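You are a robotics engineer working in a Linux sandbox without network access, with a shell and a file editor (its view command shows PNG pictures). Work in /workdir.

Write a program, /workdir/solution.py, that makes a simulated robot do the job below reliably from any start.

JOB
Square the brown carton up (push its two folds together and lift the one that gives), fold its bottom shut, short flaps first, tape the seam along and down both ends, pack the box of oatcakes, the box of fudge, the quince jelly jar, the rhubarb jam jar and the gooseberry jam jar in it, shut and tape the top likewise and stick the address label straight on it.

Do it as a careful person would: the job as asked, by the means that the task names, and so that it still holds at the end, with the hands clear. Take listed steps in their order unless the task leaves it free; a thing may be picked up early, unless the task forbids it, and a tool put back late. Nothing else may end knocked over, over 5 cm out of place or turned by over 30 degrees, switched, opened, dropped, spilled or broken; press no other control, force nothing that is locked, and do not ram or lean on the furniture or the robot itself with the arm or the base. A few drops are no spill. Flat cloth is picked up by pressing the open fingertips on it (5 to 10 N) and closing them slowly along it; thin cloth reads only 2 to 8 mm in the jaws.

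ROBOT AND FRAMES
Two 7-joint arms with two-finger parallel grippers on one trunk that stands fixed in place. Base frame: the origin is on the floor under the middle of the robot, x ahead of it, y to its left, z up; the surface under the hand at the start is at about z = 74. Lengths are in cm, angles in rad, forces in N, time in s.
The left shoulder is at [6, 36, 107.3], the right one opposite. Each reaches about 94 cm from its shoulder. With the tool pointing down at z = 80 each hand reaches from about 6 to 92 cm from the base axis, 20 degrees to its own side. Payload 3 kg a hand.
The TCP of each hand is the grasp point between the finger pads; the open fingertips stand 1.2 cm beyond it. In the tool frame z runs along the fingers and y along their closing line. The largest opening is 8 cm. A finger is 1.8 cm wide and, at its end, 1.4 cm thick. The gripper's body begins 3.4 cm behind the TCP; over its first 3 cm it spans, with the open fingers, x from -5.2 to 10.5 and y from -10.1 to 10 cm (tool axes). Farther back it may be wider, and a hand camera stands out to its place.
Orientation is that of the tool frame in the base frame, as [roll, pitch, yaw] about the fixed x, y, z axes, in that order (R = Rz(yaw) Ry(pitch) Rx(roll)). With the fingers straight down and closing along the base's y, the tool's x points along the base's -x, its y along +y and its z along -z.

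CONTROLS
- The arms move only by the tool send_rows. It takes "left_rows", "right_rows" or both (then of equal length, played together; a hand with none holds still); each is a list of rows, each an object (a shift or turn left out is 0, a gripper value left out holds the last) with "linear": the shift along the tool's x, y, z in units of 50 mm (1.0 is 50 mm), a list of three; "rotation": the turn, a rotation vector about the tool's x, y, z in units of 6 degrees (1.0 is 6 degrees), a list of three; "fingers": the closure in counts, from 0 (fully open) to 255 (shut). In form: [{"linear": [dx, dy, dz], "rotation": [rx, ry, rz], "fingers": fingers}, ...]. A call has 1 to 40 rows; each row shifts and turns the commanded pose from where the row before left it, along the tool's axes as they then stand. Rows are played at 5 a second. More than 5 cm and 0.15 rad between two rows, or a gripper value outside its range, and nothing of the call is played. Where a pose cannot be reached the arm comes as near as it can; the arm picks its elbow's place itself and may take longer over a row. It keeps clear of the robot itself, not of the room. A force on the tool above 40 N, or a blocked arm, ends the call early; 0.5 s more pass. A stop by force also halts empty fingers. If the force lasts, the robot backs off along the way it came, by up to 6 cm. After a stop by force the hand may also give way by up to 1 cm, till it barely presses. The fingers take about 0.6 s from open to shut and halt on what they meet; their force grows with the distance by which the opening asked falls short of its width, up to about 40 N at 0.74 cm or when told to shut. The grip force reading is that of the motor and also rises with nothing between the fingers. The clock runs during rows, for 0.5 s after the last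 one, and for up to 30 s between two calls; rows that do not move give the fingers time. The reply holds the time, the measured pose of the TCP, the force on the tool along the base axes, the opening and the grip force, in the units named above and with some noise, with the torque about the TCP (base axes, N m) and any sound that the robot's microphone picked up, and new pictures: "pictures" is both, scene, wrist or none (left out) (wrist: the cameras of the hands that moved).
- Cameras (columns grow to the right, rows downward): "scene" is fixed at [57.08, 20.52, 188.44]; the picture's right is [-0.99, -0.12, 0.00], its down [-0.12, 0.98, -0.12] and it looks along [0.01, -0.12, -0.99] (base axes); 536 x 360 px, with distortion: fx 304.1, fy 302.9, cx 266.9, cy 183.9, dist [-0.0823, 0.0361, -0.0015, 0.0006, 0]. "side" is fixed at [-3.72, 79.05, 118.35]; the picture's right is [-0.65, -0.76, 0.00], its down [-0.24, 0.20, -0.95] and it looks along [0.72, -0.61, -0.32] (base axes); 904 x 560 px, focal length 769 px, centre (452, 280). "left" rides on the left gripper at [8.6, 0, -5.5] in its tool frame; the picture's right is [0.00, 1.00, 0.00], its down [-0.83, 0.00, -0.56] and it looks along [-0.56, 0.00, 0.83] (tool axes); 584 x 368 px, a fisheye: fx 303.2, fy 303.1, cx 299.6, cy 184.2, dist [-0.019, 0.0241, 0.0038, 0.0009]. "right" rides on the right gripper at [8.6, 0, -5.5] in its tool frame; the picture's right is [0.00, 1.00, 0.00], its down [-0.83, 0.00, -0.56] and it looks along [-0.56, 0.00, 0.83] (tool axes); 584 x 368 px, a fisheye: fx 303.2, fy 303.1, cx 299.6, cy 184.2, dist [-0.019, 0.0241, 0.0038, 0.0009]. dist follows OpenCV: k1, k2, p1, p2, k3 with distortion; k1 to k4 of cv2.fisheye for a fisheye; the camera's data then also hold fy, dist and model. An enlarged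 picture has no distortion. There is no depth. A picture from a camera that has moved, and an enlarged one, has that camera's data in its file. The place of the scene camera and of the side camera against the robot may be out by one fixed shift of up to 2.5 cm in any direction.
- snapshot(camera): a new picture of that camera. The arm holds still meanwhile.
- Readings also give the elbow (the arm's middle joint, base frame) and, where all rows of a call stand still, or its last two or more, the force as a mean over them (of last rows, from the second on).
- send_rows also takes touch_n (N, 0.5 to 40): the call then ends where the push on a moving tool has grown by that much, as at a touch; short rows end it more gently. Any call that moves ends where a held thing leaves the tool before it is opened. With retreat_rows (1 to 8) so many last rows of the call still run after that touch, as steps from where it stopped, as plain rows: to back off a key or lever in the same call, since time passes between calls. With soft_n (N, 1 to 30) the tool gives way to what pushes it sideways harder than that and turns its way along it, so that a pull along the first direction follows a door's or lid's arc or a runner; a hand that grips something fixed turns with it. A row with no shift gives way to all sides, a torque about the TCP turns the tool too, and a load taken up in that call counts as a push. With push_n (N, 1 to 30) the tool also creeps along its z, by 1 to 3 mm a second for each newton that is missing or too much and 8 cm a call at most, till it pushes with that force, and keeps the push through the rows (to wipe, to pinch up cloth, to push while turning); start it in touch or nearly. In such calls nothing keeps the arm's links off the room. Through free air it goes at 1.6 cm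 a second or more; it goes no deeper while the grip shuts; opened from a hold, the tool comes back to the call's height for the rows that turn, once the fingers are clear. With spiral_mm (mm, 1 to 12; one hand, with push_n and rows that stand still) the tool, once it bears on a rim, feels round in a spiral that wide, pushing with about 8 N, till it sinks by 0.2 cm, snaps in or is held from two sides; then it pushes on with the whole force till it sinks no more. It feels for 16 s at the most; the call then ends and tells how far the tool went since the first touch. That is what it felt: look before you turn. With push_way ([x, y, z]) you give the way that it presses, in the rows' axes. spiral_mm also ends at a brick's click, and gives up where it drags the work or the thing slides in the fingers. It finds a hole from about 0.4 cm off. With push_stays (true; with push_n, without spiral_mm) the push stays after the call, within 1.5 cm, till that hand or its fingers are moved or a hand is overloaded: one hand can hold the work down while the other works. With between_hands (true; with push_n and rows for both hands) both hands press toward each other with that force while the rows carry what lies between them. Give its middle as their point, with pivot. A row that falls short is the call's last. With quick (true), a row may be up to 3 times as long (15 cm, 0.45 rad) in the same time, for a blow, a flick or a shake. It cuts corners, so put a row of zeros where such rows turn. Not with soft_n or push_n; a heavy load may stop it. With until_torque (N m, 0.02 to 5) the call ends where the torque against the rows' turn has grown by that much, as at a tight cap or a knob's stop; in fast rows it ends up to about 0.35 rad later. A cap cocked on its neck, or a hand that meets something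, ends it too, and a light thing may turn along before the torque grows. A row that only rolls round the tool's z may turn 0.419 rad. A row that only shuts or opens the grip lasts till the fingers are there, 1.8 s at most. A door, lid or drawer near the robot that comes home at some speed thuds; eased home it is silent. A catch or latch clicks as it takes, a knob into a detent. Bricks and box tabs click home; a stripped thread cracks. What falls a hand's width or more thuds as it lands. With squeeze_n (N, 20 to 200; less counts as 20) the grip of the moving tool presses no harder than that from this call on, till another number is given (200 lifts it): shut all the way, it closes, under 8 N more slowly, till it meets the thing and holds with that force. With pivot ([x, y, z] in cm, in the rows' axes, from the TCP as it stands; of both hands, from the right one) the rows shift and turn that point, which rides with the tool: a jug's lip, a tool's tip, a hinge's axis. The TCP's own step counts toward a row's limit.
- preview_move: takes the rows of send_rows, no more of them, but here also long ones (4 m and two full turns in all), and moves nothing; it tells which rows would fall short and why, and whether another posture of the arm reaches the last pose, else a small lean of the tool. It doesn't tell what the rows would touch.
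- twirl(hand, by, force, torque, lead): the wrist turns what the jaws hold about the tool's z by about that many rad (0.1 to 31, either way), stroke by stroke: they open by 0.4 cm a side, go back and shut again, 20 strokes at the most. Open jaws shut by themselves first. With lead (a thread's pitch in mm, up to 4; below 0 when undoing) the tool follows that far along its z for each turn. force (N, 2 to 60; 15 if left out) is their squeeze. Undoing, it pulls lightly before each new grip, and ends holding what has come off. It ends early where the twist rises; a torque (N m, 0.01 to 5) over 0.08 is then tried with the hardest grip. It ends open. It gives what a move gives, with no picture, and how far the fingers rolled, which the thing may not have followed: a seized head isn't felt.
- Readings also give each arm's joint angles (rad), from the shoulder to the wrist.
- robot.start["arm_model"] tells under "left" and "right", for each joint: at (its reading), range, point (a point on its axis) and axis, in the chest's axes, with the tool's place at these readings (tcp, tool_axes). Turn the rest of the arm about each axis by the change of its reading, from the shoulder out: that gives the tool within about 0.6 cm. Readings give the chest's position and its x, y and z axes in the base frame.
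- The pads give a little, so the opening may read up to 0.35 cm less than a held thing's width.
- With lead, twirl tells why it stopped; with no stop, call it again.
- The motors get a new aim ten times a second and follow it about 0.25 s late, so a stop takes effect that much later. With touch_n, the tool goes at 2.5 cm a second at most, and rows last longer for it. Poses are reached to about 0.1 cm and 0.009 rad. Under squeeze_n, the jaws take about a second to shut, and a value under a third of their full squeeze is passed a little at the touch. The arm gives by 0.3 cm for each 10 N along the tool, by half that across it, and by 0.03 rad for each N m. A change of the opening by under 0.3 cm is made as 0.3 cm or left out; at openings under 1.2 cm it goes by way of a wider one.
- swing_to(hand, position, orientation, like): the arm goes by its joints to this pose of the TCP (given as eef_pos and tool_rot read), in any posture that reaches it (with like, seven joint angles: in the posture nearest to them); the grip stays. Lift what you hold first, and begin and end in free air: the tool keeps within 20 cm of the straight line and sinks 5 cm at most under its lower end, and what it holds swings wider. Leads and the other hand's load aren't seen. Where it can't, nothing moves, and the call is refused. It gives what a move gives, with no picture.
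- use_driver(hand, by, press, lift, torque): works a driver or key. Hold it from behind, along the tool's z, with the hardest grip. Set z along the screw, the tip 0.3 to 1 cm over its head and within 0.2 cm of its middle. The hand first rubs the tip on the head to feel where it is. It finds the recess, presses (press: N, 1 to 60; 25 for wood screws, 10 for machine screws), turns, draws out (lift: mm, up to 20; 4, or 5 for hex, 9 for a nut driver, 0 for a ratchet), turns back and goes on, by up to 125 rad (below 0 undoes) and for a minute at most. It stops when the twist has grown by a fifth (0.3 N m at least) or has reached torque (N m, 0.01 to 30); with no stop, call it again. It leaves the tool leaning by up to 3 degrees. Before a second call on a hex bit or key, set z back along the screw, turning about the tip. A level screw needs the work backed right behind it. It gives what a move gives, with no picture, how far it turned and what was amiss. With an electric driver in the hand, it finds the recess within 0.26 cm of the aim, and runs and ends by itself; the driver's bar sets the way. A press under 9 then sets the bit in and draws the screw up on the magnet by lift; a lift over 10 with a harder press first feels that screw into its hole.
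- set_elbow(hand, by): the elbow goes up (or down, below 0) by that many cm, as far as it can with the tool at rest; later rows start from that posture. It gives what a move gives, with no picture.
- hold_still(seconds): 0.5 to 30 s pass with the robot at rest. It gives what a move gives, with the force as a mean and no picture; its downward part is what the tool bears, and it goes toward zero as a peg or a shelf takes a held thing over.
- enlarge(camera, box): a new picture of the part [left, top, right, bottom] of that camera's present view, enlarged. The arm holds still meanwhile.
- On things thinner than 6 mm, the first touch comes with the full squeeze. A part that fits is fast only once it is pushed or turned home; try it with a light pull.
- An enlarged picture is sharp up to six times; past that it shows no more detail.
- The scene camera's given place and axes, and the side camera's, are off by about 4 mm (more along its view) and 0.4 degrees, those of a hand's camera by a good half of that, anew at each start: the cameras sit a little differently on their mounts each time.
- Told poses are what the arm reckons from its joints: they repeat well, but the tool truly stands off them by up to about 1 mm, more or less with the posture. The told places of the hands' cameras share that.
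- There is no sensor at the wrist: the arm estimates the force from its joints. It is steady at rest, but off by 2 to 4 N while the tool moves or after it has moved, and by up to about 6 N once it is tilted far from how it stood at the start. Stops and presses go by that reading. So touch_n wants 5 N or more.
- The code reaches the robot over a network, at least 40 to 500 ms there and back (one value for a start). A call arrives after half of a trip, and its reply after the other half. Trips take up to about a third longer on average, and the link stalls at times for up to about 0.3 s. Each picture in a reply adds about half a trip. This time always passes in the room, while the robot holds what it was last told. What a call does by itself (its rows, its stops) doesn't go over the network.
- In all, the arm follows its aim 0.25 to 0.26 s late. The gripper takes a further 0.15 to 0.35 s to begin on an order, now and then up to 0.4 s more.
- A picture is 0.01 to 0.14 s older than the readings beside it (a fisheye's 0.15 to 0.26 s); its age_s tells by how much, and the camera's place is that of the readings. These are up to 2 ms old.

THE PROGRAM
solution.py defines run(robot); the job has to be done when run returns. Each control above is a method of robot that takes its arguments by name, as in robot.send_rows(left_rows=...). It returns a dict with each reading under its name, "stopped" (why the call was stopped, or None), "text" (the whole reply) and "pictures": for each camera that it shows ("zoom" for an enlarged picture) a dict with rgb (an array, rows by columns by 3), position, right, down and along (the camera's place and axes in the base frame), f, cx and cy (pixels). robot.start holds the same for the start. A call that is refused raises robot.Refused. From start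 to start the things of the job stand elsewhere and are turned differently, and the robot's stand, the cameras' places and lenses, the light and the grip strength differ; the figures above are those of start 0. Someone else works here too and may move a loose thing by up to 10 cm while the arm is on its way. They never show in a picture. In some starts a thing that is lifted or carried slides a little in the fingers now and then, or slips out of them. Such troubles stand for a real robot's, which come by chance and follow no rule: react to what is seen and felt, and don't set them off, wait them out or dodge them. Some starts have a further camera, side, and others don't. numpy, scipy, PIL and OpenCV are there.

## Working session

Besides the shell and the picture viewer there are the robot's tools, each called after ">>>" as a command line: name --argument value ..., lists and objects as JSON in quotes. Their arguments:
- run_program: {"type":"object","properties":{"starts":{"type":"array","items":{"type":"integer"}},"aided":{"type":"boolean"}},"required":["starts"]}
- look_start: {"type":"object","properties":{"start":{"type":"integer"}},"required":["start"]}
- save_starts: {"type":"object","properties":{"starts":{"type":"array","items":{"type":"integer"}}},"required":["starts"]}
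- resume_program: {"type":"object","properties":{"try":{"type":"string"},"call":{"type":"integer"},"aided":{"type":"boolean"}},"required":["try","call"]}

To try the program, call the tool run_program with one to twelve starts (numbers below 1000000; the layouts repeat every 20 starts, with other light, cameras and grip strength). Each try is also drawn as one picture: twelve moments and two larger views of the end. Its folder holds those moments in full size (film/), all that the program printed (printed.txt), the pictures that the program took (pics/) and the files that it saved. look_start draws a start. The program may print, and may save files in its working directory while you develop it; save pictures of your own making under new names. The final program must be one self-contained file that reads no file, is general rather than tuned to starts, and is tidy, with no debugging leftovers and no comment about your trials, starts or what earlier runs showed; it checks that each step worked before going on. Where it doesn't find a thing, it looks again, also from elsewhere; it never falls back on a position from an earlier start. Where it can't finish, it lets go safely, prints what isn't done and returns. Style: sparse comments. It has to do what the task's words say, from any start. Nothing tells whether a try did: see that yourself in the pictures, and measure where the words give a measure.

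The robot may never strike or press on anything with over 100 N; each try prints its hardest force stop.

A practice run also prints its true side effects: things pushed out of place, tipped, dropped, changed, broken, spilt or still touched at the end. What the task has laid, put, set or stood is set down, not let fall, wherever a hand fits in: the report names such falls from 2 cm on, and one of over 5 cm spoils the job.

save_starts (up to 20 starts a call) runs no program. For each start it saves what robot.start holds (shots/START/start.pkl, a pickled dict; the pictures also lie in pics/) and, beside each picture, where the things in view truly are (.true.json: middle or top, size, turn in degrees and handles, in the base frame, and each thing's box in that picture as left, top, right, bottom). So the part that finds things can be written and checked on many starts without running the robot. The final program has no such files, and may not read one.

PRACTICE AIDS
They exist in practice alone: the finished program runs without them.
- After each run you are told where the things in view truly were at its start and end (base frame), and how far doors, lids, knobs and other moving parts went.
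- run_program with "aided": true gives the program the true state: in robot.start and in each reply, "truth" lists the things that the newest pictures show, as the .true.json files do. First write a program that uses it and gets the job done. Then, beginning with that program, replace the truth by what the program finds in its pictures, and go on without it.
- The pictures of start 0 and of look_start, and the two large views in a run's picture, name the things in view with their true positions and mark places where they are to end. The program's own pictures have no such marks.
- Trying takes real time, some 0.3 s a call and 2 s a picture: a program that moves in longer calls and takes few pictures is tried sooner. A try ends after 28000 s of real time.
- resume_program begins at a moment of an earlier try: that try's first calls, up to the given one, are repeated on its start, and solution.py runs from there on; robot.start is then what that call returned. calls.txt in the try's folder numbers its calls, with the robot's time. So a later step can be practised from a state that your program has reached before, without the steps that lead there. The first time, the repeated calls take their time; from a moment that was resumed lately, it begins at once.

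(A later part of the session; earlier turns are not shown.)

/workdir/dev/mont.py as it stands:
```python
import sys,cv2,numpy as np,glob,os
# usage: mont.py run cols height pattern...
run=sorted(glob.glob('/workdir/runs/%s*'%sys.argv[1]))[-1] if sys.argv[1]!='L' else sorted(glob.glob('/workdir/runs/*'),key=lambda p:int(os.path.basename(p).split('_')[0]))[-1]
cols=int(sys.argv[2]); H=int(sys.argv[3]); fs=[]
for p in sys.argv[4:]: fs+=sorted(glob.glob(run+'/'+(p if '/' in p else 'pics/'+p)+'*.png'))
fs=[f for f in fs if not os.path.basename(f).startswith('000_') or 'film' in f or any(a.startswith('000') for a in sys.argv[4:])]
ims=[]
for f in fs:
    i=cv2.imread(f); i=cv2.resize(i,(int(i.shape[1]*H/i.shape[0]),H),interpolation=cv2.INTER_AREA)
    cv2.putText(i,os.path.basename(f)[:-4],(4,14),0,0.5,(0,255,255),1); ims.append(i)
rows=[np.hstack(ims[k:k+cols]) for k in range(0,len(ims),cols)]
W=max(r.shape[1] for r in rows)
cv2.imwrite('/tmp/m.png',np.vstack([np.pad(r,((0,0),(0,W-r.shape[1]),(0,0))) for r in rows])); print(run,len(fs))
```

View /tmp/m.png

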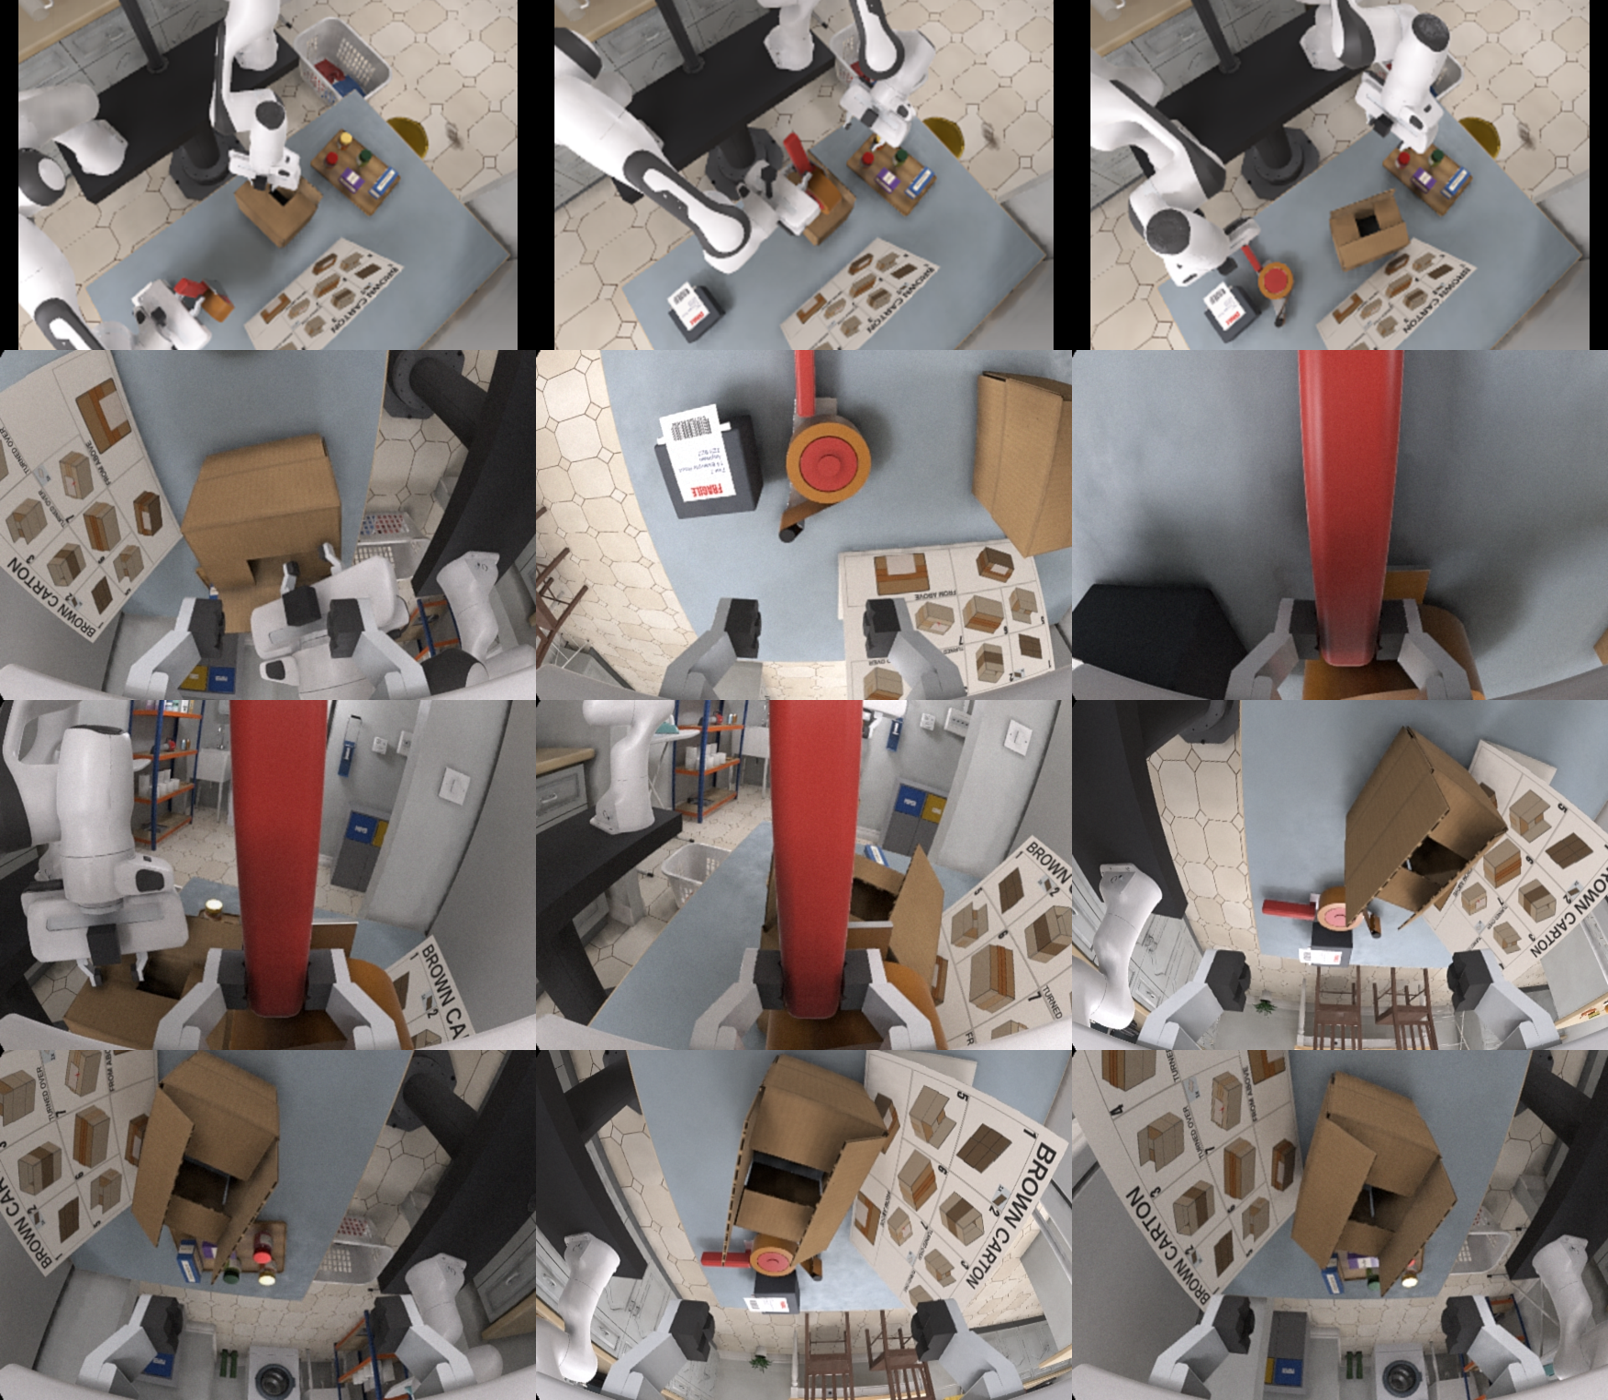

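```bash
cd /workdir && sed -n 70,120p runs/098_start166/calls.txt | tr '\n' ';'; python3 dev/mont.py 098_start166 3 340 096 097 107 108 128 film/07 ; cat dev/whole.py; sed -n 1,330p src/sight.py
```

```text
70 125.4 s send_rows;71 132.0 s send_rows;72 135.2 s send_rows;73 136.0 s send_rows;74 138.1 s swing_to;75 139.3 s swing_to;76 139.4 s snapshot;77 139.6 s snapshot;78 142.4 s send_rows;79 145.4 s send_rows;80 152.0 s send_rows;81 155.2 s send_rows;82 156.0 s send_rows;83 158.2 s swing_to;84 160.2 s swing_to;85 160.3 s snapshot;86 160.4 s snapshot;87 163.4 s send_rows;88 166.5 s send_rows;89 167.9 s send_rows;90 170.1 s send_rows;91 172.9 s send_rows;92 175.3 s send_rows;93 177.7 s send_rows;94 179.3 s send_rows;95 183.7 s send_rows;96 185.7 s send_rows;97 189.6 s send_rows;98 191.0 s send_rows;99 192.0 s send_rows;100 194.4 s send_rows;101 195.2 s send_rows;102 197.0 s swing_to;103 197.2 s snapshot;104 200.4 s swing_to;105 200.5 s snapshot;106 203.4 s send_rows;107 206.0 s send_rows;108 207.4 s send_rows;109 207.7 s snapshot;110 211.9 s send_rows;111 214.7 s send_rows;112 216.1 s swing_to;113 216.2 s snapshot;114 218.2 s send_rows;115 219.2 s send_rows;116 220.1 s send_rows;117 220.9 s send_rows;118 221.7 s send_rows;119 222.7 s send_rows;120 223.5 s send_rows;/workdir/runs/098_start166 6
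def trial(robot): whole(robot)
# The table as a map with cells of half a centimetre.
CELL = 0.5
MAP = np.stack(np.meshgrid(np.arange(15, 110, CELL), np.arange(-85, 85, CELL), [0.0], indexing="ij"), -1)[:, :, 0]


def ramp(value, start, end):
    return np.clip((value - start) / (end - start), 0, 1)


def blur(image, sigma):
    return cv2.GaussianBlur(image.astype(np.float32), (0, 0), sigma)


class View:
    """A hand camera's picture without distortion, its colours taken relative to the table's."""
    LENS = np.array([[290.0, 0, 400], [0, 290.0, 230], [0, 0, 1]])

    def __init__(self, picture, cast=(0.0, 0.0), fingers=False):
        self.eye = vec(*picture["position"])
        self.axes = np.array([picture[k] for k in ("right", "down", "along")], float)
        lens = np.array([[picture["f"], 0, picture["cx"]], [0, picture.get("fy", picture["f"]), picture["cy"]], [0, 0, 1]])
        model = cv2.fisheye if picture.get("model") == "fisheye" else cv2
        maps = model.initUndistortRectifyMap(lens, vec(*picture.get("dist", [0] * 4)), np.eye(3), self.LENS,
                                             (800, 430 if fingers else 315), cv2.CV_32FC1)
        rgb = picture["rgb"].astype(np.float32)
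        self.known = cv2.remap(np.ones(rgb.shape[:2], np.float32), *maps, cv2.INTER_LINEAR) > 0.99
        r, g, b = np.log(cv2.remap(blur(rgb, 0.7), *maps, cv2.INTER_LINEAR, borderMode=cv2.BORDER_REPLICATE) + 6).transpose(2, 0, 1)
        self.warm, self.green, self.light = r - b - cast[0], g - (r + b) / 2 - cast[1], (r + g + b) / 3

    def project(self, points):
        seen = (points - self.eye) @ (self.LENS @ self.axes).T
        return np.clip(seen[..., :2] / np.maximum(seen[..., 2:], 1e-3), -3000, 3000)

    def ground(self, layer, height):
        """The layer as it would lie on the map at that height; NaN where it is not seen."""
        at = self.project(MAP + Z * height).astype(np.float32)
        layer = np.where(self.known, blur(layer, 1), np.nan).astype(np.float32)
        return cv2.remap(layer, at[..., 0], at[..., 1], cv2.INTER_NEAREST, borderValue=np.nan)

    def outline(self, solids, last=1):
        """Mask of the convex solids and the part of the picture that it covers. With last=0 the last solid hides the others."""
        at = self.project(solids)
        size = self.known.shape[::-1]
        low = np.clip(at.min((0, 1)) - 8, 0, np.subtract(size, 1)).astype(int)
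        high = np.clip(at.max((0, 1)) + 9, low + 1, size).astype(int)
        mask = np.zeros((high - low)[::-1], np.uint8)
        for number, corners in enumerate(((at - low) * 16).astype(np.int32), 1):
            cv2.fillConvexPoly(mask, cv2.convexHull(corners), last if number == len(solids) else 1, cv2.LINE_8, 4)
        return mask, (slice(low[1], high[1]), slice(low[0], high[0]))

    def hide(self, solids):
        solids = solids[((solids - self.eye) @ self.axes[2]).min(1) > 3]
        if len(solids):
            mask, part = self.outline(solids)
            self.known[part] &= mask == 0

    def stripe(self, point, across):
        """How much redder the colour is about the point than beside the width of the tape."""
        offsets = vec(-1.5, -1, -0.5, 0.5, 1, 1.5, -5, -4.4, -3.8, 3.8, 4.4, 5)
        at = self.project(point + across * offsets[:, None]).astype(np.float32)
        red = np.where(self.known, blur(self.warm / 2 - self.green, 1), np.nan)
        red = cv2.remap(red, at[None, :, 0], at[None, :, 1], cv2.INTER_NEAREST, borderValue=np.nan)[0]
        return np.nan_to_num(np.median(red[:6]) - np.median(red[6:]))

    # How much each pixel looks like a material, from 0 to 1.

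    def hue(self, angle, spread, least, full):
        warm = self.warm - 0.15
        off = np.abs(wrap(np.degrees(np.arctan2(self.green, warm)) - angle))
        return ramp(off, spread * 1.3, spread * 0.7) * ramp(np.hypot(warm, self.green), least, full)

    def table(self):
        return ramp(np.hypot(self.warm, self.green * 2), 0.12, 0.06)

    def card(self):
        return ramp(self.warm, 0.12, 0.5) * ramp(np.abs(self.green - 0.07 * self.warm), 0.13, 0.06)

    def red(self):
        return self.hue(-24, 12, 0.2, 0.7)

    def vivid(self):
        return np.maximum(self.red(), ramp(self.warm, 0.72, 0.98))

    def deep_red(self):
        return self.red() * ramp(self.warm - 0.62 * cv2.dilate(self.warm * self.red(), np.ones((15, 15))), 0, 0.3)

    def gold(self):
        return self.hue(19, 7.5, 0.1, 0.3)

    def leaf(self):
        return ramp(self.green - 0.4 * np.abs(self.warm), 0.06, 0.2)

    def purple(self):
        return self.hue(-123, 30, 0.1, 0.25)

    def blue(self):
        return self.hue(182, 20, 0.3, 0.55)

    def ware(self):
        off_brown = ramp(np.hypot(self.warm - 0.7, 3.5 * (self.green - 0.06)), 0.2, 0.35)
        return cv2.morphologyEx((off_brown * (1 - self.table())).astype(np.float32), cv2.MORPH_OPEN, np.ones((3, 3)))

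    def paper(self):
        light = cv2.morphologyEx(self.light, cv2.MORPH_CLOSE, np.ones((7, 7)))
        brightest = cv2.dilate(blur(light, 2), np.ones((41, 41)))
        return ramp(light - brightest, -0.55, -0.15) * ramp(np.hypot(self.warm - 0.15, self.green), 0.4, 0.25)


def overlay(views, colour, height):
    """The mean of what the views show at each cell of the map."""
    layers = np.array([v.ground(colour(v), height) for v in views])
    return np.nansum(layers, 0) / np.maximum(np.isfinite(layers).sum(0), 1)


def table_cast(picture):
    """The table is the bluest large surface in front of the robot."""
    view = View(picture)
    area = (MAP[..., 0] > 45) & (MAP[..., 0] < 72) & (np.abs(MAP[..., 1]) < 55)
    colours = np.array([view.ground(layer, TABLE)[area] for layer in (view.warm, view.green)]).T
    colours = colours[np.isfinite(colours[:, 0])]
    low, high = np.percentile(colours[:, 0], [8, 28])
    return np.median(colours[(colours[:, 0] >= low) & (colours[:, 0] <= high)], 0)


def table_edge(views):
    share = overlay(views, View.table, TABLE)[:, np.abs(MAP[0, :, 1]) < 50].mean(1)
    rise = [share[i:i + 6].mean() - share[max(i - 6, 0):i].mean() - 0.5 * share[:i].mean() for i in range(1, 100)]
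    return MAP[1 + int(np.argmax(rise)), 0, 0]


# Shapes are arrays of convex solids, each given by its corners.

def block(low, high):
    return np.array([[(x, y, z) for x in (low[0], high[0]) for y in (low[1], high[1]) for z in (low[2], high[2])]], float)


def drum(radius, bottom, top, x=0.0, y=0.0):
    return np.array([[vec(x, y, z) + way(a) * radius for a in range(0, 360, 20) for z in (bottom, top)]])


def join(*shapes):
    most = max(s.shape[1] for s in shapes)
    return np.concatenate([s[:, np.arange(most) % s.shape[1]] for s in shapes])


def posed(shape, x, y, heading, z=0.0):
    c, s = cos(heading), sin(heading)
    return shape @ np.array([[c, s, 0], [-s, c, 0], [0, 0, 1]]) + (x, y, z)


def carton_shape(corner, upper, lower):
    """The standing carton about its middle; upper and lower are the angles of the flaps: far, left, near, right."""
    slant = way(corner) * 7
    corners = [X * 10 - slant, X * 10 + slant, slant - X * 10, -slant - X * 10]
    plates = []
    for i in range(4):
        a, b = corners[i], corners[(i + 1) % 4]
        run = (b - a) / (20 if i % 2 else 14)
        out = vec(run[1], -run[0], 0)
        plates.append((a - Z * 4.8, b - a, Z * 9.6, out * 0.35))
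        for up, angle in ((Z, upper[i]), (-Z, lower[i])):
            plates.append((a + run * 0.25 + up * (4.8 if i % 2 else 4.45), b - a - run * 0.5,
                           (up * cos(angle) - out * sin(angle)) * 7, (out * cos(angle) + up * sin(angle)) * 0.35))
    return np.c_[np.ones(8), block((0, 0, 0), (1, 1, 1))[0]] @ np.array(plates)


STRAIGHT, CLOSED = (0,) * 4, (90,) * 4


def lying_shape(corner):
    """The open carton on its long wall, its openings along x."""
    return carton_shape(corner, STRAIGHT, STRAIGHT) @ np.array([-Y, Z, -X]) + Z * (TABLE + 0.35 + 7 * sin(corner))


class Fit:
    """The values for which a shape's outline best matches a colour in the views."""

    def __init__(self, views, colour, shape, guesses, spreads, scales=(0, 5, 2), stiff=0.0):
        self.views, self.shape = views, shape
        self.colours = [colour(v).astype(np.float32) for v in views]
        self.values, spreads = None, vec(*spreads)
        self.random = np.random.default_rng(0)
        for scale in scales:
            if scale:
                layers = [self.contrast(v, c, scale) for v, c in zip(views, self.colours)]
            else:
                layers = [(c - 0.2 - 0.8 * v.table() * (1 - c)) * v.known for v, c in zip(views, self.colours)]
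            if self.values is None:
                self.values = first = vec(*max(guesses, key=lambda guess: self.score(layers, guess)))

            def merit(values):
                return self.score(layers, values) - (scale or 10) * np.sum(stiff * np.abs(values - first))
            self.climb(merit, np.diag(spreads * (scale or 10) / 10)[spreads > 0])
        self.merit = self.score(layers, self.values)
        self.measure()

    @staticmethod
    def contrast(view, colour, scale):
        weight = view.known.astype(np.float32)
        return (colour - blur(colour * weight, scale) / np.maximum(blur(weight, scale), 1e-3)) * weight

    @staticmethod
    def outline(view, solids):
        return view.outline(solids)

    def score(self, layers, values):
        solids = self.shape(*values)
        outlines = [view.outline(solids) for view in self.views]
        return sum(float((layer[part] * mask).sum()) for layer, (mask, part) in zip(layers, outlines))

    def climb(self, merit, basis):
        """An evolution strategy: the cloud of trial values moves to its best members and takes their shape."""
        size, best = len(basis), (merit(self.values), self.values)
        middle, spread = np.zeros(size), np.eye(size)
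        for _ in range(4 + size):
            trials = self.random.multivariate_normal(middle, spread, 8 + 4 * size)
            merits = np.array([merit(self.values + t @ basis) for t in trials])
            elite = trials[np.argsort(-merits)[:2 + size]]
            best = max(best, (merits.max(), self.values + elite[0] @ basis), key=lambda pair: pair[0])
            spread = 0.4 * spread + 0.6 * (elite - middle).T @ (elite - middle) / len(elite)
            middle = elite.mean(0)
        last = self.values + middle @ basis
        self.values = last if merit(last) >= best[0] else best[1]

    def measure(self):
        """Shares of the colour within and around the outline, and of bare table within it."""
        sums = np.zeros(5)
        for view, colour in zip(self.views, self.colours):
            mask, part = self.outline(view, self.shape(*self.values))
            inner = cv2.erode(mask, np.ones((3, 3))) * view.known[part]
            rim = (cv2.dilate(mask, np.ones((15, 15))) - cv2.dilate(mask, np.ones((5, 5)))) * view.known[part]
            sums += [inner.sum(), rim.sum(), (colour[part] * inner).sum(), (colour[part] * rim).sum(), (view.table()[part] * inner).sum()]
        self.pixels = sums[0]
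        self.inside, self.around, self.bare = sums[2:] / np.maximum(sums[[0, 1, 0]], 1)


def within(point, reach):
    return np.linalg.norm(MAP[..., :2] - point[:2], axis=-1) < reach


def seek(layer, size, allowed, fit, good):
    """Try the fit where patches of that size stand out on the map; None if it is nowhere good."""
    patch, surround = (cv2.blur(layer.astype(np.float32), (int(s / CELL) | 1,) * 2) for s in (size, 2.2 * size))
    merit = np.where(allowed, blur(patch - 0.7 * surround, 1), 0)
    for _ in range(3):
        if merit.max() < 0.1:
            break
        spot = MAP[np.unravel_index(np.argmax(merit), merit.shape)]
        found = fit(*spot[:2])
        if good(found):
            return found
        merit[within(spot, size)] = 0
    return None


def find_flat(views, allowed):
    flat = lying_shape(2)

    def fit(x, y):
        guesses = [(x, y + dy, a) for dy in (-6, -3, 0, 3, 6) for a in range(-40, 41, 10)]
        return Fit(views, View.card, lambda *pose: posed(flat, *pose), guesses, (1.5, 1.5, 5))
    layer = overlay(views, lambda v: v.card() * ramp(v.warm, 0.76, 0.68), TABLE + 0.8)
    return seek(layer, 22, allowed, fit, lambda f: f.inside > 0.9 and f.around < 0.35)


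# The tape gun about the middle of its roll: the red parts, and handle, roll, loose tape and steel plate.
HANDLE = block((-19, -3.75, 1.15), (-5.8, -1.65, 4.65))
GUN = join(drum(3.7, 5.1, 5.4), HANDLE)
WHOLE_GUN = join(HANDLE, drum(5.3, 0.5, 5.4), np.array([[(x, y, z) for x, y in ((4.7, 2.6), (9.9, -7.2)) for z in (0.5, 5.3)]]),
                 np.array([[(-7.7, 1.25, 0), (-7.7, -4.3, 0), (10.2, -7, 0), (10.8, -6.1, 0), (2.8, 1.25, 0)]]))


def find_gun(views, allowed):
    def fit(x, y):
        guesses = [(x, y, a) for a in range(-180, 180, 6)]
        return Fit(views, View.red, lambda *pose: posed(GUN, *pose, TABLE), guesses, (0.8, 0.8, 3))
    return seek(overlay(views, View.red, TABLE + 5.3), 6.5, allowed, fit, lambda f: f.inside > 0.8 and f.around < 0.15)


class GunFit(Fit):
    """The handle has to be red, and the steel plate hides the roll from its side."""

    def __init__(self, views, *rest):
        self.reds = [(view.red() - 0.5) * view.known for view in views]
        super().__init__(views, View.vivid, *rest)

    def score(self, layers, values):
        solids = self.shape(*values)
        outlines = [self.outline(view, solids[chosen]) for chosen in ([0, 1, 2, 3], [0, 3]) for view in self.views]
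        return sum(float((layer[part] * mask).sum()) for layer, (mask, part) in zip(layers + self.reds, outlines))

    @staticmethod
    def outline(view, solids):
        a, b, c = solids[-1, :3]
        return view.outline(solids[:-1]) if np.linalg.det([b - a, c - a, view.eye - a]) > 0 else view.outline(solids, 0)


def fallen_gun(x, y, heading, slope, roll, lift):
    """Origin and axes of the gun with the middle of its roll over x, y."""
    axes = Rotation.from_euler("xyz", (roll, slope, heading), degrees=True).as_matrix()
    return vec(x - 2.9 * axes[0, 2], y - 2.9 * axes[1, 2], TABLE + abs(lift) - (WHOLE_GUN @ axes[2]).min()), axes


def find_fallen_gun(views, allowed):
    def shape(*values):
        origin, axes = fallen_gun(*values)
        return origin + WHOLE_GUN @ axes.T

    def fit(x, y):
        fits = []
        for rolls, slopes in (((0,), (0,)), ((180,), (0,)), ((50, 90, 130), (-25, 0, 25)), ((-50, -90, -130), (-25, 0, 25))):
            shifts = range(-6, 7, 3) if len(rolls) == 1 else (-3, 0, 3)
            guesses = product(x + vec(*shifts), y + vec(*shifts), range(0, 360, 15), slopes, rolls, [0])
            fits.append(GunFit(views, shape, guesses, (1.2, 1.2, 7, 9, 15, 0.5), (0, 10, 5, 2)))
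        return max(fits, key=lambda found: found.merit)
    layer = overlay(views, View.vivid, TABLE + 5) * (distances(overlay(views, View.red, TABLE + 5) > 0.4) < 4)
    return seek(layer, 9, allowed, fit, lambda f: f.inside > 0.66 and f.around < 0.25)


def handle_in_grip(view):
    """The front end of the gun's handle in the tool frame, and its pivot about the pads, from how wide it looks."""
    eye, down, along = vec(8.6, 0, -5.5), vec(-0.83, 0, -0.56), vec(-0.56, 0, 0.83)
    focal, (column, middle) = view.LENS[0, 0], view.LENS[:2, 2].astype(int)

    def ray(row):
        return along + down * (row - middle) / focal
    redness, brownness = view.warm / 2 - view.green, view.warm / 2 + view.green
    red = cv2.morphologyEx(((redness > 0.35) & (brownness < 0.25)).astype(np.uint8), cv2.MORPH_CLOSE, np.ones((1, 9)))
    parts = cv2.connectedComponents(cv2.morphologyEx(red, cv2.MORPH_OPEN, np.ones((15, 15))))[1]
    handle = parts == 1 + np.bincount(parts[150:290, column - 15:column + 30].ravel(), minlength=2)[1:].argmax()
```

View /tmp/m.png

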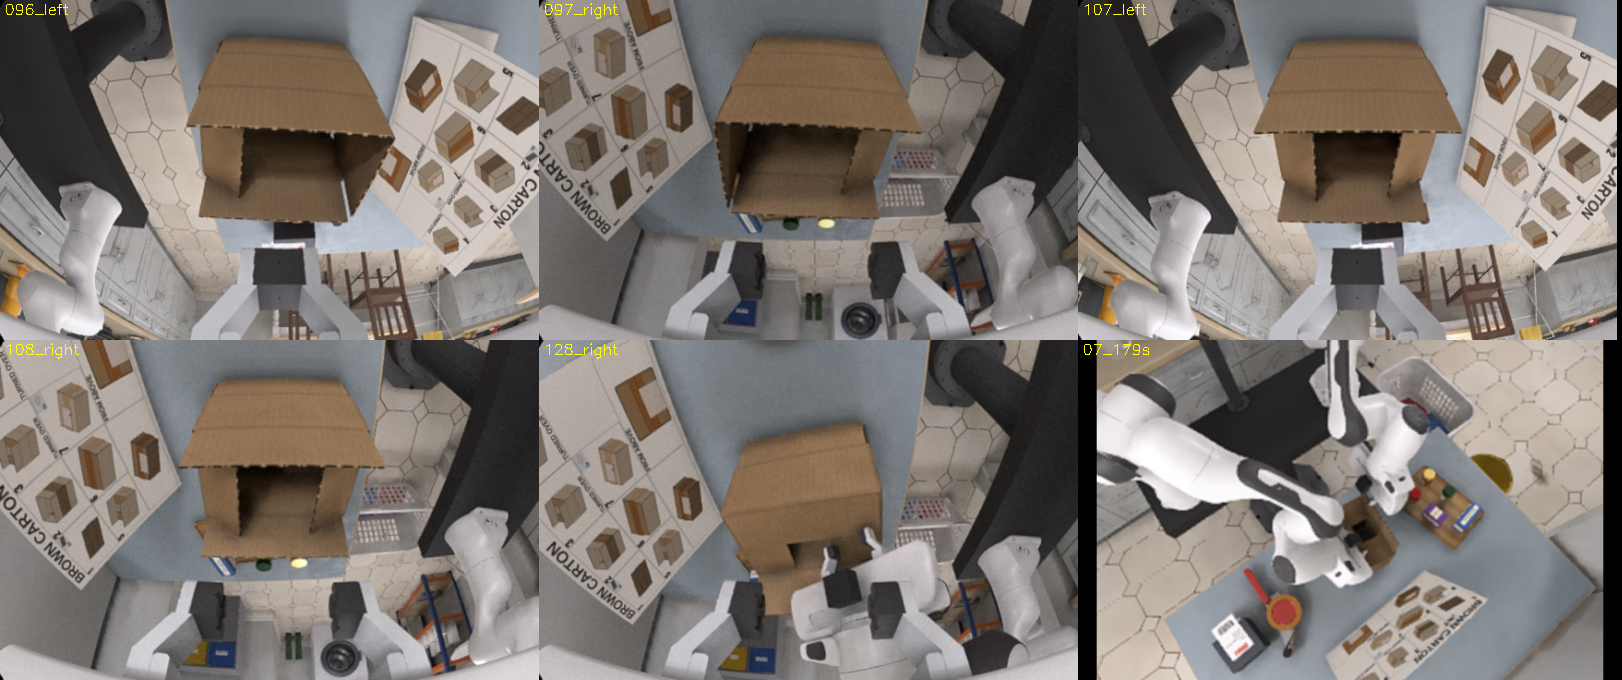

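```bash
cd /workdir && cat dev/harness.py dev/build.py dev/folds.py; cat dev/log.sh dev/brief.sh; ls runs/098_start169/pics/*.png | xargs -n1 basename | tr '\n' ' '; sed -n '1120,1200p' src/job.py
```

```text
import re,sys,os,pickle,traceback,time
np.set_printoptions(precision=2,suppress=True,linewidth=170)
LOG=open('log.txt','w',buffering=1)
def log(*a): LOG.write(' '.join(map(str,a))+'\n')
START=int(os.getcwd().split('start')[-1].split('_')[0]) if 'start' in os.getcwd() else 0
MODELS=pickle.load(open('/workdir/shots/%d/start.pkl'%(START%20),'rb'))['arm_model']
TRUTH={}; NOW={}; VERBOSE=[True]
def _truth(r):
    if r.get('truth'):
        NOW.clear(); NOW.update({t['name']:t for t in r['truth']}); TRUTH.update(NOW)
def words(r): return [l[:150] for l in r.get('text','').split('\n') if l and not l.startswith(('left_','right_','chest','time_s','truth','stops so','right joints','left joints'))]
def tstr():
    c=NOW.get('brown carton',{})
    return '%s %s/%s '%(c.get('centre'),c.get('yaw'),c.get('tilt'))+' '.join('%s=%.0f'%(''.join(w[0] for w in n.split()[2:4]).replace('bw','Bw'),t['now']) for n,t in sorted(NOW.items()) if 'now' in t)
_note=Arms.note; LAST={}; NCALL=[0]
def note(self,r):
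    old=self.state; _note(self,r); _truth(r); NCALL[0]+=1
    f=[x for x in traceback.extract_stack()[:-1] if x.name not in ('move','go','grip','swing','try_swing','note','<lambda>','both')][-1]
    s='#%d %s:%d t=%.0f'%(CALLS[0],f.name,f.lineno,r['time_s'])
    for h in SIDE:
        if np.abs(vec(*r[h+'_eef_pos'])-old[h+"_eef_pos"]).max()>.15 or abs(r[h+'_width']-old[h+'_width'])>.1:
            q=vec(*r[h+'_joint angles']); ch=self.chains[h]; m=np.minimum(q-ch.low,ch.high-q)
            s+=' %s%s F%s w%.2f'%(h[0].upper(),np.round(r[h+'_eef_pos'],1),np.round(r[h+'_ft_force']).astype(int),r[h+'_width'])+(' j%d:%.2f'%(m.argmin()+1,m.min()) if m.min()<.12 else '')+(' q3=%.1f'%q[2] if abs(q[2])>1 else '')
    t=re.sub(r" (bb|fb|lb|rb)=90| Bw=93| [lr]w=87| ..=-?[01]\b","",tstr()) if NOW else ""
    if t!=LAST.get('t'): s+=' | '+t; LAST['t']=t
    s=re.sub(r" (bb|fb|lb|rb)=90| Bw=93| [lr]w=87","",s)
    if VERBOSE[0] or words(r): log(s,*words(r))
    return r
Arms.note=note
def zoom(robot,c,p,size):
    import json
    cam=json.load(open('/workdir/shots/%d/pics/000_%s.json'%(START%20,c))); H,W=cv2.imread('/workdir/shots/%d/pics/000_%s.png'%(START%20,c)).shape[:2]
    d=vec(*p)-cam['position']; z=d@cam['along']; u=cam['cx']+cam['f']*(d@cam['right'])/z; v=cam['cy']+cam['f']*(d@cam['down'])/z; r=cam['f']*size/z/2
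    _truth(robot.enlarge(camera=c,box=[int(b) for b in (max(0,u-r*W/H),max(0,v-r),min(W,u+r*W/H),min(H,v+r))]))
print=log
def run(robot):
    robot=Proxy(robot)
    _truth(robot.start)
    try: trial(robot)
    except Exception as e:
        log('FAILED',repr(e)[:200],[(x.name,x.lineno) for x in traceback.extract_tb(e.__traceback__)][2:])
        if JOB[0]: _let(JOB[0])
def cam_pose(target,dist,along,up):
    a=unit(along); Rt=frame(a,up)@frame(vec(-0.56,0,0.83),X).T
    return target-a*dist-Rt@vec(8.6,0,-5.5),Rt,None
SHOTS=[]
def keep(tag,cam,r,**extra):
    _truth(r); pic=dict(r['pictures'][cam if cam in r['pictures'] else 'zoom']); pic['rgb']=cv2.imencode('.png',pic['rgb'])[1]
    pickle.dump(dict(tag=tag,cam=cam,pic=pic,now=dict(NOW),all=dict(TRUTH),**extra),open('shot_%03d_%s_%s.pkl'%(len(SHOTS),tag,cam),'wb')); SHOTS.append(tag)

CALLS=[0]; JOB=[None]
class Proxy:
    def __init__(self,robot): self._r=robot; self.start=dict(robot.start,arm_model=MODELS)
    def __getattr__(self,name):
        a=getattr(self._r,name)
        if name in ('start','Refused') or not callable(a): return a
        def call(**k):
            try: r=a(**k)
            except self._r.Refused as e:
                CALLS[0]+=1; log('#%d REFUSED'%CALLS[0],name,str(e)[:120]); raise
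            CALLS[0]+=1
            if name=='snapshot':
                j=JOB[0]; f=[x.name for x in traceback.extract_stack()[:-1] if x.name not in ('look','<lambda>','<listcomp>','see','see_logged','see_flaps')][-1]
                keep('%04d_%s'%(CALLS[0],f),k['camera'],r,centre=j.centre,heading=j.heading,corner=j.corner,mount=dict(j.mount),cast=dict(j.cast),pose={h:j.arms.pose(h) for h in SIDE})
            return r
        return call
def true_carton(job):
    t=NOW.get('brown carton')
    return t and (t['centre'],t['yaw'],t['tilt'])
_see=Job.see
def see_logged(self,*a,**k):
    before=(*self.centre[:2],self.heading); t0=time.process_time(); del FITS[:]
    try: r=_see(self,*a,**k)
    finally: txt=' '.join('[%.0f %.3f %.2f]'%(f.merit,f.bare,f.around) for f in FITS)
    log('SEE',vec(*before),'->',vec(*self.centre[:2],self.heading),r[0],np.round(r[1]),txt,'cpu %.1f'%(time.process_time()-t0),'| true',tstr() if NOW else '')
    return r
Job.see=see_logged
_let=Job.let_go
def let_logged(self):
    e=sys.exc_info()[1]; log('RETRY',repr(e)[:130],[(x.name,x.lineno) for x in traceback.extract_tb(e.__traceback__) if x.name not in('go','move','<lambda>','persist')] if e else '',' '.join('[%.0f %.3f %.2f]'%(f.merit,f.bare,f.around) for f in FITS[-6:])); _let(self)
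Job.let_go=let_logged
_hold=Job.see_hold
def hold_logged(self):
    r=_hold(self); t=NOW.get('red tape gun'); x=''
    if t:
        p,R=self.arms.pose('right'); c=R.T@(vec(*t['centre'])-p); h=R.T@(vec(*t['handles'][0])-p)
        x='true pivot %.1f centre %s'%(math.degrees(math.atan2(c[2]-h[2],h[0]-c[0])),c)
    log('HOLD',r,self.hold[0]-GUN_GRIP,'pivot %.1f'%math.degrees(math.asin(self.hold[1][0,2])),x,'grip',self.arms.state['right_grasp_force']); return r
Job.see_hold=hold_logged
FITS=[]; _measure=Fit.measure
def measure(self): _measure(self); FITS.append(self); del FITS[:-8]
Fit.measure=measure
TRAIL=[]; STEP=[0]; _rows=Arms.rows
def rows_logged(self,*a):
    rows,trail=_rows(self,*a); j=JOB[0]
    f=[x.name for x in traceback.extract_stack()[:-1] if x.name not in ('move','go','grip','swing','<lambda>','both')][-1]
    if j: TRAIL.append((STEP[0],f,j.centre,j.heading,trail))
    return rows,trail
Arms.rows=rows_logged
def items_now(): return {k.split()[-1 if 'box' in k else 0][:4]:(*v['centre'],v['yaw'],v['tilt']) for k,v in NOW.items() if 'box of' in k or ' jar' in k}
_put=Job.put_in
def put_logged(self,item,*a):
    _put(self,item,*a)
    if TRUTH:
        _truth(self.arms.robot._r.snapshot(camera='scene')); CALLS[0]+=1
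        log('PUT',item.name,{k:(*np.round(rot(Z,-self.heading)@(vec(*v[:3])-self.centre),1).tolist(),round(wrap(v[3]-self.heading,90)),v[4]) for k,v in items_now().items() if abs(v[1]-self.centre[1])<12})
Job.put_in=put_logged
def save_state(job,tag):
    pickle.dump(TRAIL,open('trail.pkl','wb'))
    d={k:v for k,v in job.__dict__.items() if k not in ('arms','items','put_back','notch_offsets')}
    d['items']=[{k:v for k,v in i.__dict__.items() if k!='tint'} for i in job.items]; d['aim']=job.arms.aim
    pickle.dump(d,open('state_%04d_%s.pkl'%(CALLS[0],tag),'wb'))
def load_state(job,run,call):
    import glob
    d=pickle.load(open(glob.glob('/workdir/runs/%s*/state_%04d_*.pkl'%(run,call))[0],'rb'))
    for i,v in zip(job.items,d.pop('items')): i.__dict__.update(v)
    job.arms.aim=d.pop('aim'); job.__dict__.update(d); CALLS[0]=call
def whole(robot,first=0,last=99,resume=None):
    job=JOB[0]=Job(robot)
    if resume: load_state(job,*resume)
    for k,(name,step) in list(enumerate(job.steps()))[first:last]:
        save_state(job,str(k)); log('=== STEP',k,name,'call',CALLS[0],'t=%.0f'%job.arms.state['time_s'])
        STEP[0]=k; job.persist(step)
        if k<2: log('edge',job.edge,'gun',job.gun,'label',job.label,'items',[i.pose for i in job.items],'mount',job.mount)
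        if k==3: log('spot',job.spot)
    save_state(job,'end'); log('=== END call',CALLS[0],'t=%.0f'%job.arms.state['time_s'])
    return job
def gun_in_hand(job,robot,tag=''):
    _truth(robot.snapshot(camera='right')); t=NOW.get('red tape gun')
    if not t: return log('GUN unseen')
    p,R=job.arms.pose('right'); c=R.T@(vec(*t['centre'])-p); h=R.T@(vec(*t['handles'][0])-p)
    log('GUN',tag,'centre',c,'handle',h,'pivot %.1f'%math.degrees(math.atan2(c[2]-h[2],h[0]-c[0])),'w',job.arms.width('right'),job.arms.state['right_grasp_force'])
_stripe=View.stripe; STRIPES=[]
def stripe_logged(self,*a): r=_stripe(self,*a); STRIPES.append(r); return r
View.stripe=stripe_logged
_bare=Job.taped
def bare_logged(self,*a):
    del STRIPES[:]; r=_bare(self,*a)
    log('tape',r,np.round(STRIPES[:6],2),np.round(np.reshape(STRIPES[6:],(12,-1)).max(1).min(),2) if STRIPES else ''); return r
Job.taped=bare_logged
HULL=np.concatenate([block((-19,-3.75,1.15),(-5.8,-1.65,4.65))[0],drum(5.4,0,5.3)[0],drum(1.3,0,5.4,10.45,-6.1)[0],drum(1.3,5.3,5.8)[0]])
def true_gun(t):
    from scipy.optimize import least_squares
    c=vec(*t['centre']); d=c-t['handles'][0]
    def res(v):
        R=turned(v); low=(c+(HULL-(-3.7,-1,2.9))@R.T)[:,2].min()-TABLE
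        return np.r_[R@(9.4,1.6,0)-d,(math.degrees(math.acos(np.clip(R[2,2],-1,1)))-t['tilt'])*.2,wrap(math.degrees(math.atan2(R[1,0],R[0,0]))-t['yaw'])*.1,low*(.3 if low<0 else .03)]
    best=min((least_squares(res,rotvec(rot(Z,t['yaw'])@rot(Y,p)@rot(X,r))) for r in (3,60,90,120,177,-60,-90,-120) for p in (-15,15)),key=lambda r:r.cost)
    R=turned(best.x); return c-R@(-3.7,-1,2.9),R
def gun_text(o,R): return 'gun %s head %.0f slope %.0f roll %.0f'%(np.round(o,1),math.degrees(math.atan2(R[1,0],R[0,0])),math.degrees(math.asin(R[2,0])),math.degrees(math.atan2(R[2,1],R[2,2])))
_locate=Job.locate_gun
def locate_logged(self,level):
    TRUTH.pop('red tape gun',None); o,R=_locate(self,level); t=TRUTH.get('red tape gun'); x=''
    if t: ot,Rt=true_gun(t); x='TRUE '+gun_text(ot,Rt)+' ERR end %.1f roll %.1f'%(np.linalg.norm(o-ot+(R-Rt)@HANDLE_END),np.linalg.norm(o-ot+(R-Rt)@(0,0,2.9)))
    log('GUNPOSE',gun_text(o,R),x); return o,R
Job.locate_gun=locate_logged
import sys,os
# usage: build.py [tail]   -> solution.py
parts=[open('/workdir/src/%s.py'%n).read().rstrip()+'\n' for n in ('core','sight','job') if os.path.exists('/workdir/src/%s.py'%n)]
s='\n\n'.join(parts)
if len(sys.argv)>1: s+='\n\n'+open('/workdir/dev/harness.py').read()+'\n'+open(sys.argv[1]).read()
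open('/workdir/solution.py','w').write(s)
compile(s,'solution.py','exec')
import re,glob,sys,math,numpy as np
np.set_printoptions(precision=1,suppress=True,linewidth=200)
for d in sorted(sum([glob.glob('/workdir/runs/%s*'%r) for r in sys.argv[1:]],[])):
    L=open(d+'/log.txt').read().split('\n'); cur=None; lw=88; rows=[]; est=None; n=0
    for l in L:
        m=re.search(r'\| (?:true )?\[([-\d.]+), ([-\d.]+), ([-\d.]+)\] ([-\d.]+)/',l)
        if l.startswith('SEE'):
            e=re.search(r'-> \[([^\]]*)\]',l); 
            if rows:
                if n<2 and cur[2]>82: print(d.split('/')[-1][:11],' '.join(rows))
                rows=[]; n+=1
            est=[float(x) for x in e.group(1).split()]
        if m:
            cur=[float(x) for x in m.groups()]
            k=re.search(r' lw=(\d+)',l); b=re.search(r' Bw=(\d+)',l)
            lw=int(k.group(1)) if k else 180-int(b.group(1)) if b else 87
        if re.match(r'#\d+ (fold_long|begin|hold_seam)',l) and cur:
            h=(cur[3]+90)%180-90; c=np.array(cur[:2])-.175*np.array([-math.sin(math.radians(h)),math.cos(math.radians(h))])-7*np.array([math.cos(math.radians(h+lw)),math.sin(math.radians(h+lw))])
            F=[np.linalg.norm([int(x) for x in f.split()]) for f in re.findall(r'F\[([^\]]*)\]',l)]
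            rows.append('%4.1f,%4.1f,%2.0f(%2.0f)'%(*(c-est[:2]),h-est[2],max(F+[0])))
#!/bin/bash
d=$(ls -d /workdir/runs/* | sort -t/ -k4 -n | tail -1); cat $d/log.txt | cut -c1-${1:-220}
#!/bin/bash
# usage: brief.sh RUN [pattern]
for d in /workdir/runs/$1*; do echo "--- $(basename $d)"; grep -E "${2:-^PUT|^tape|^HOLD|^RETRY|=== END|spot|stopped in|REFUSED|FAILED|thud|left the tool|^not done}" $d/log.txt | grep -v "changed by as much" | cut -c1-${3:-210}; done
000_left.png 000_right.png 000_scene.png 000_side.png 004_left.png 005_right.png 008_left.png 009_right.png 011_left.png 014_right.png 017_left.png 020_right.png 025_left.png 026_right.png 036_left.png 037_right.png 047_left.png 048_right.png 068_left.png 069_right.png 072_left.png 073_right.png 092_left.png 093_right.png 096_left.png 097_right.png 108_left.png 109_right.png 118_left.png 119_right.png 140_right.png 142_right.png 147_right.png 151_right.png 195_right.png 204_left.png 205_right.png 206_left.png 207_right.png 210_left.png 211_right.png 215_left.png 216_right.png 217_left.png 218_right.png 220_left.png 221_right.png 226_left.png 227_right.png 233_right.png 235_right.png 240_right.png 244_right.png 283_right.png 292_left.png 293_right.png 294_left.png 295_right.png 297_left.png 298_right.png 302_left.png 303_right.png 314_left.png 315_right.png 330_left.png 331_right.png 334_left.png 335_right.png 343_left.png 344_right.png 348_left.png 350_left.png 356_right.png 368_left.png 372_left.png 374_left.png 379_right.png 392_left.png 395_left.png 397_left.png 402_right.png 409_left.png 413_left.png 415_left.png 420_right.png 427_left.png 430_left.png 432_left.png 438_right.png 445_left.png 449_left.png 450_right.png 462_left.png 463_right.png 481_right.png 483_right.png 487_right.png 492_right.png 530_right.png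 538_left.png 539_right.png 540_left.png 541_right.png 543_left.png 545_right.png 552_right.png 561_right.png 562_left.png 586_left.png 587_right.png         self.label_held = True
        with suppress(Astray):
            arms.go("right", hand(-3, 6), hand(0, 14, pitch=62), step=1.2)
        arms.rise("right")
        arms.swing("right", hand(2, 22, pitch=85))
        if find_label(self.look("right"), within(self.label, 6)):
            self.label_held = False
            arms.grip("right", 3.6)
            raise Trouble("the label was missed")

    def lay_label(self):
        arms = self.arms
        top = UPRIGHT + 0.35

        def hand(angle, pitch, back=0, opening=None):
            bend = self.at(5.7 - 7.65 * cos(angle), -3, top + 7.65 * sin(angle))
            return self.pinch(bend + (Z * sin(pitch) - self.along * cos(pitch)) * (2.3 + back), self.along, pitch, opening)
        high = hand(68, 57)
        arms.swing("right", (high[0] + Z * 12, hand(68, 70)[1]))
        arms.go("right", (high[0] + Z * 2, *high[1:]))
        arms.go("right", *[hand(a, np.interp(a, [5, 68], [48, 57])) for a in np.linspace(68, 5, 10)], step=0.6)
        self.label_laid = True
        arms.go("right", hand(-4, 48), step=0.3, touch_n=7)
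        arms.go("right", *[arms.shifted("right", 0, 1.2)] * 3)
        arms.go("right", arms.shifted("right", -self.along * 2.5 + Z * 0.3), step=0.4)
        arms.go("right", arms.shifted("right", Z * 8 - self.along * 3))

    def press_label(self):
        arms = self.arms
        top, axes = UPRIGHT + 0.35, leaning(-self.left)
        arms.swing("right", (self.at(0, -3, 106), axes))
        arms.go("right", placed(self.at(0, -3, top + 3), axes, TIP, SHUT))
        for opening in (SHUT, 3.6, 7.6):
            for y in (-3, -5.4, -0.6):
                arms.go("right", *[placed(self.at(0, y, top + z), axes, TIP, opening) for z in (2, 2, 0.8, 0.3, 0.1, -0.1, -0.3, -0.3, 2)], step=2.5)
        arms.go("right", arms.shifted("right", Z * 15))

    def label_carton(self):
        self.ready(*SIDE)
        self.aside("left")
        if not self.label_held:
            self.take_label()
        if not self.label_laid:
            self.see_flaps(UPRIGHT, (90, 90), hands=["left"])
            self.lay_label()
        self.press_label()
        self.ready(*SIDE)
        found = find_label(self.look(*SIDE), within(self.centre, 8), UPRIGHT + 0.35)
        if not found or abs(wrap(found.values[2] - self.heading, 180)) > 6:
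            raise Trouble("the label does not lie straight on the carton")

    def steps(self):
        return [("finding the things", self.survey), ("checking the cameras", self.calibrate),
                ("squaring the carton up", self.square_up), ("standing it bottom up", self.stand_bottom_up),
                ("shutting and taping the bottom", lambda: self.seal(BOTTOM_UP)), ("turning it over", self.turn_over),
                ("packing", self.pack), ("shutting and taping the top", lambda: self.seal(UPRIGHT)),
                ("sticking the label on", self.label_carton)]


def run(robot):
    job = Job(robot)
    steps = job.steps()
    for done, (_, step) in enumerate(steps):
        try:
            job.persist(step)
        except Exception as trouble:
            job.let_go()
            print(f"Stopped: {trouble}. Not done: {', '.join(name for name, _ in steps[done:])}.")
            return
```

```bash
cd /workdir && python3 dev/mont.py 098_start169 3 340 118 119 140 151 204 205 206 207 210 211 215 216
```

```text
/workdir/runs/098_start169 12
```

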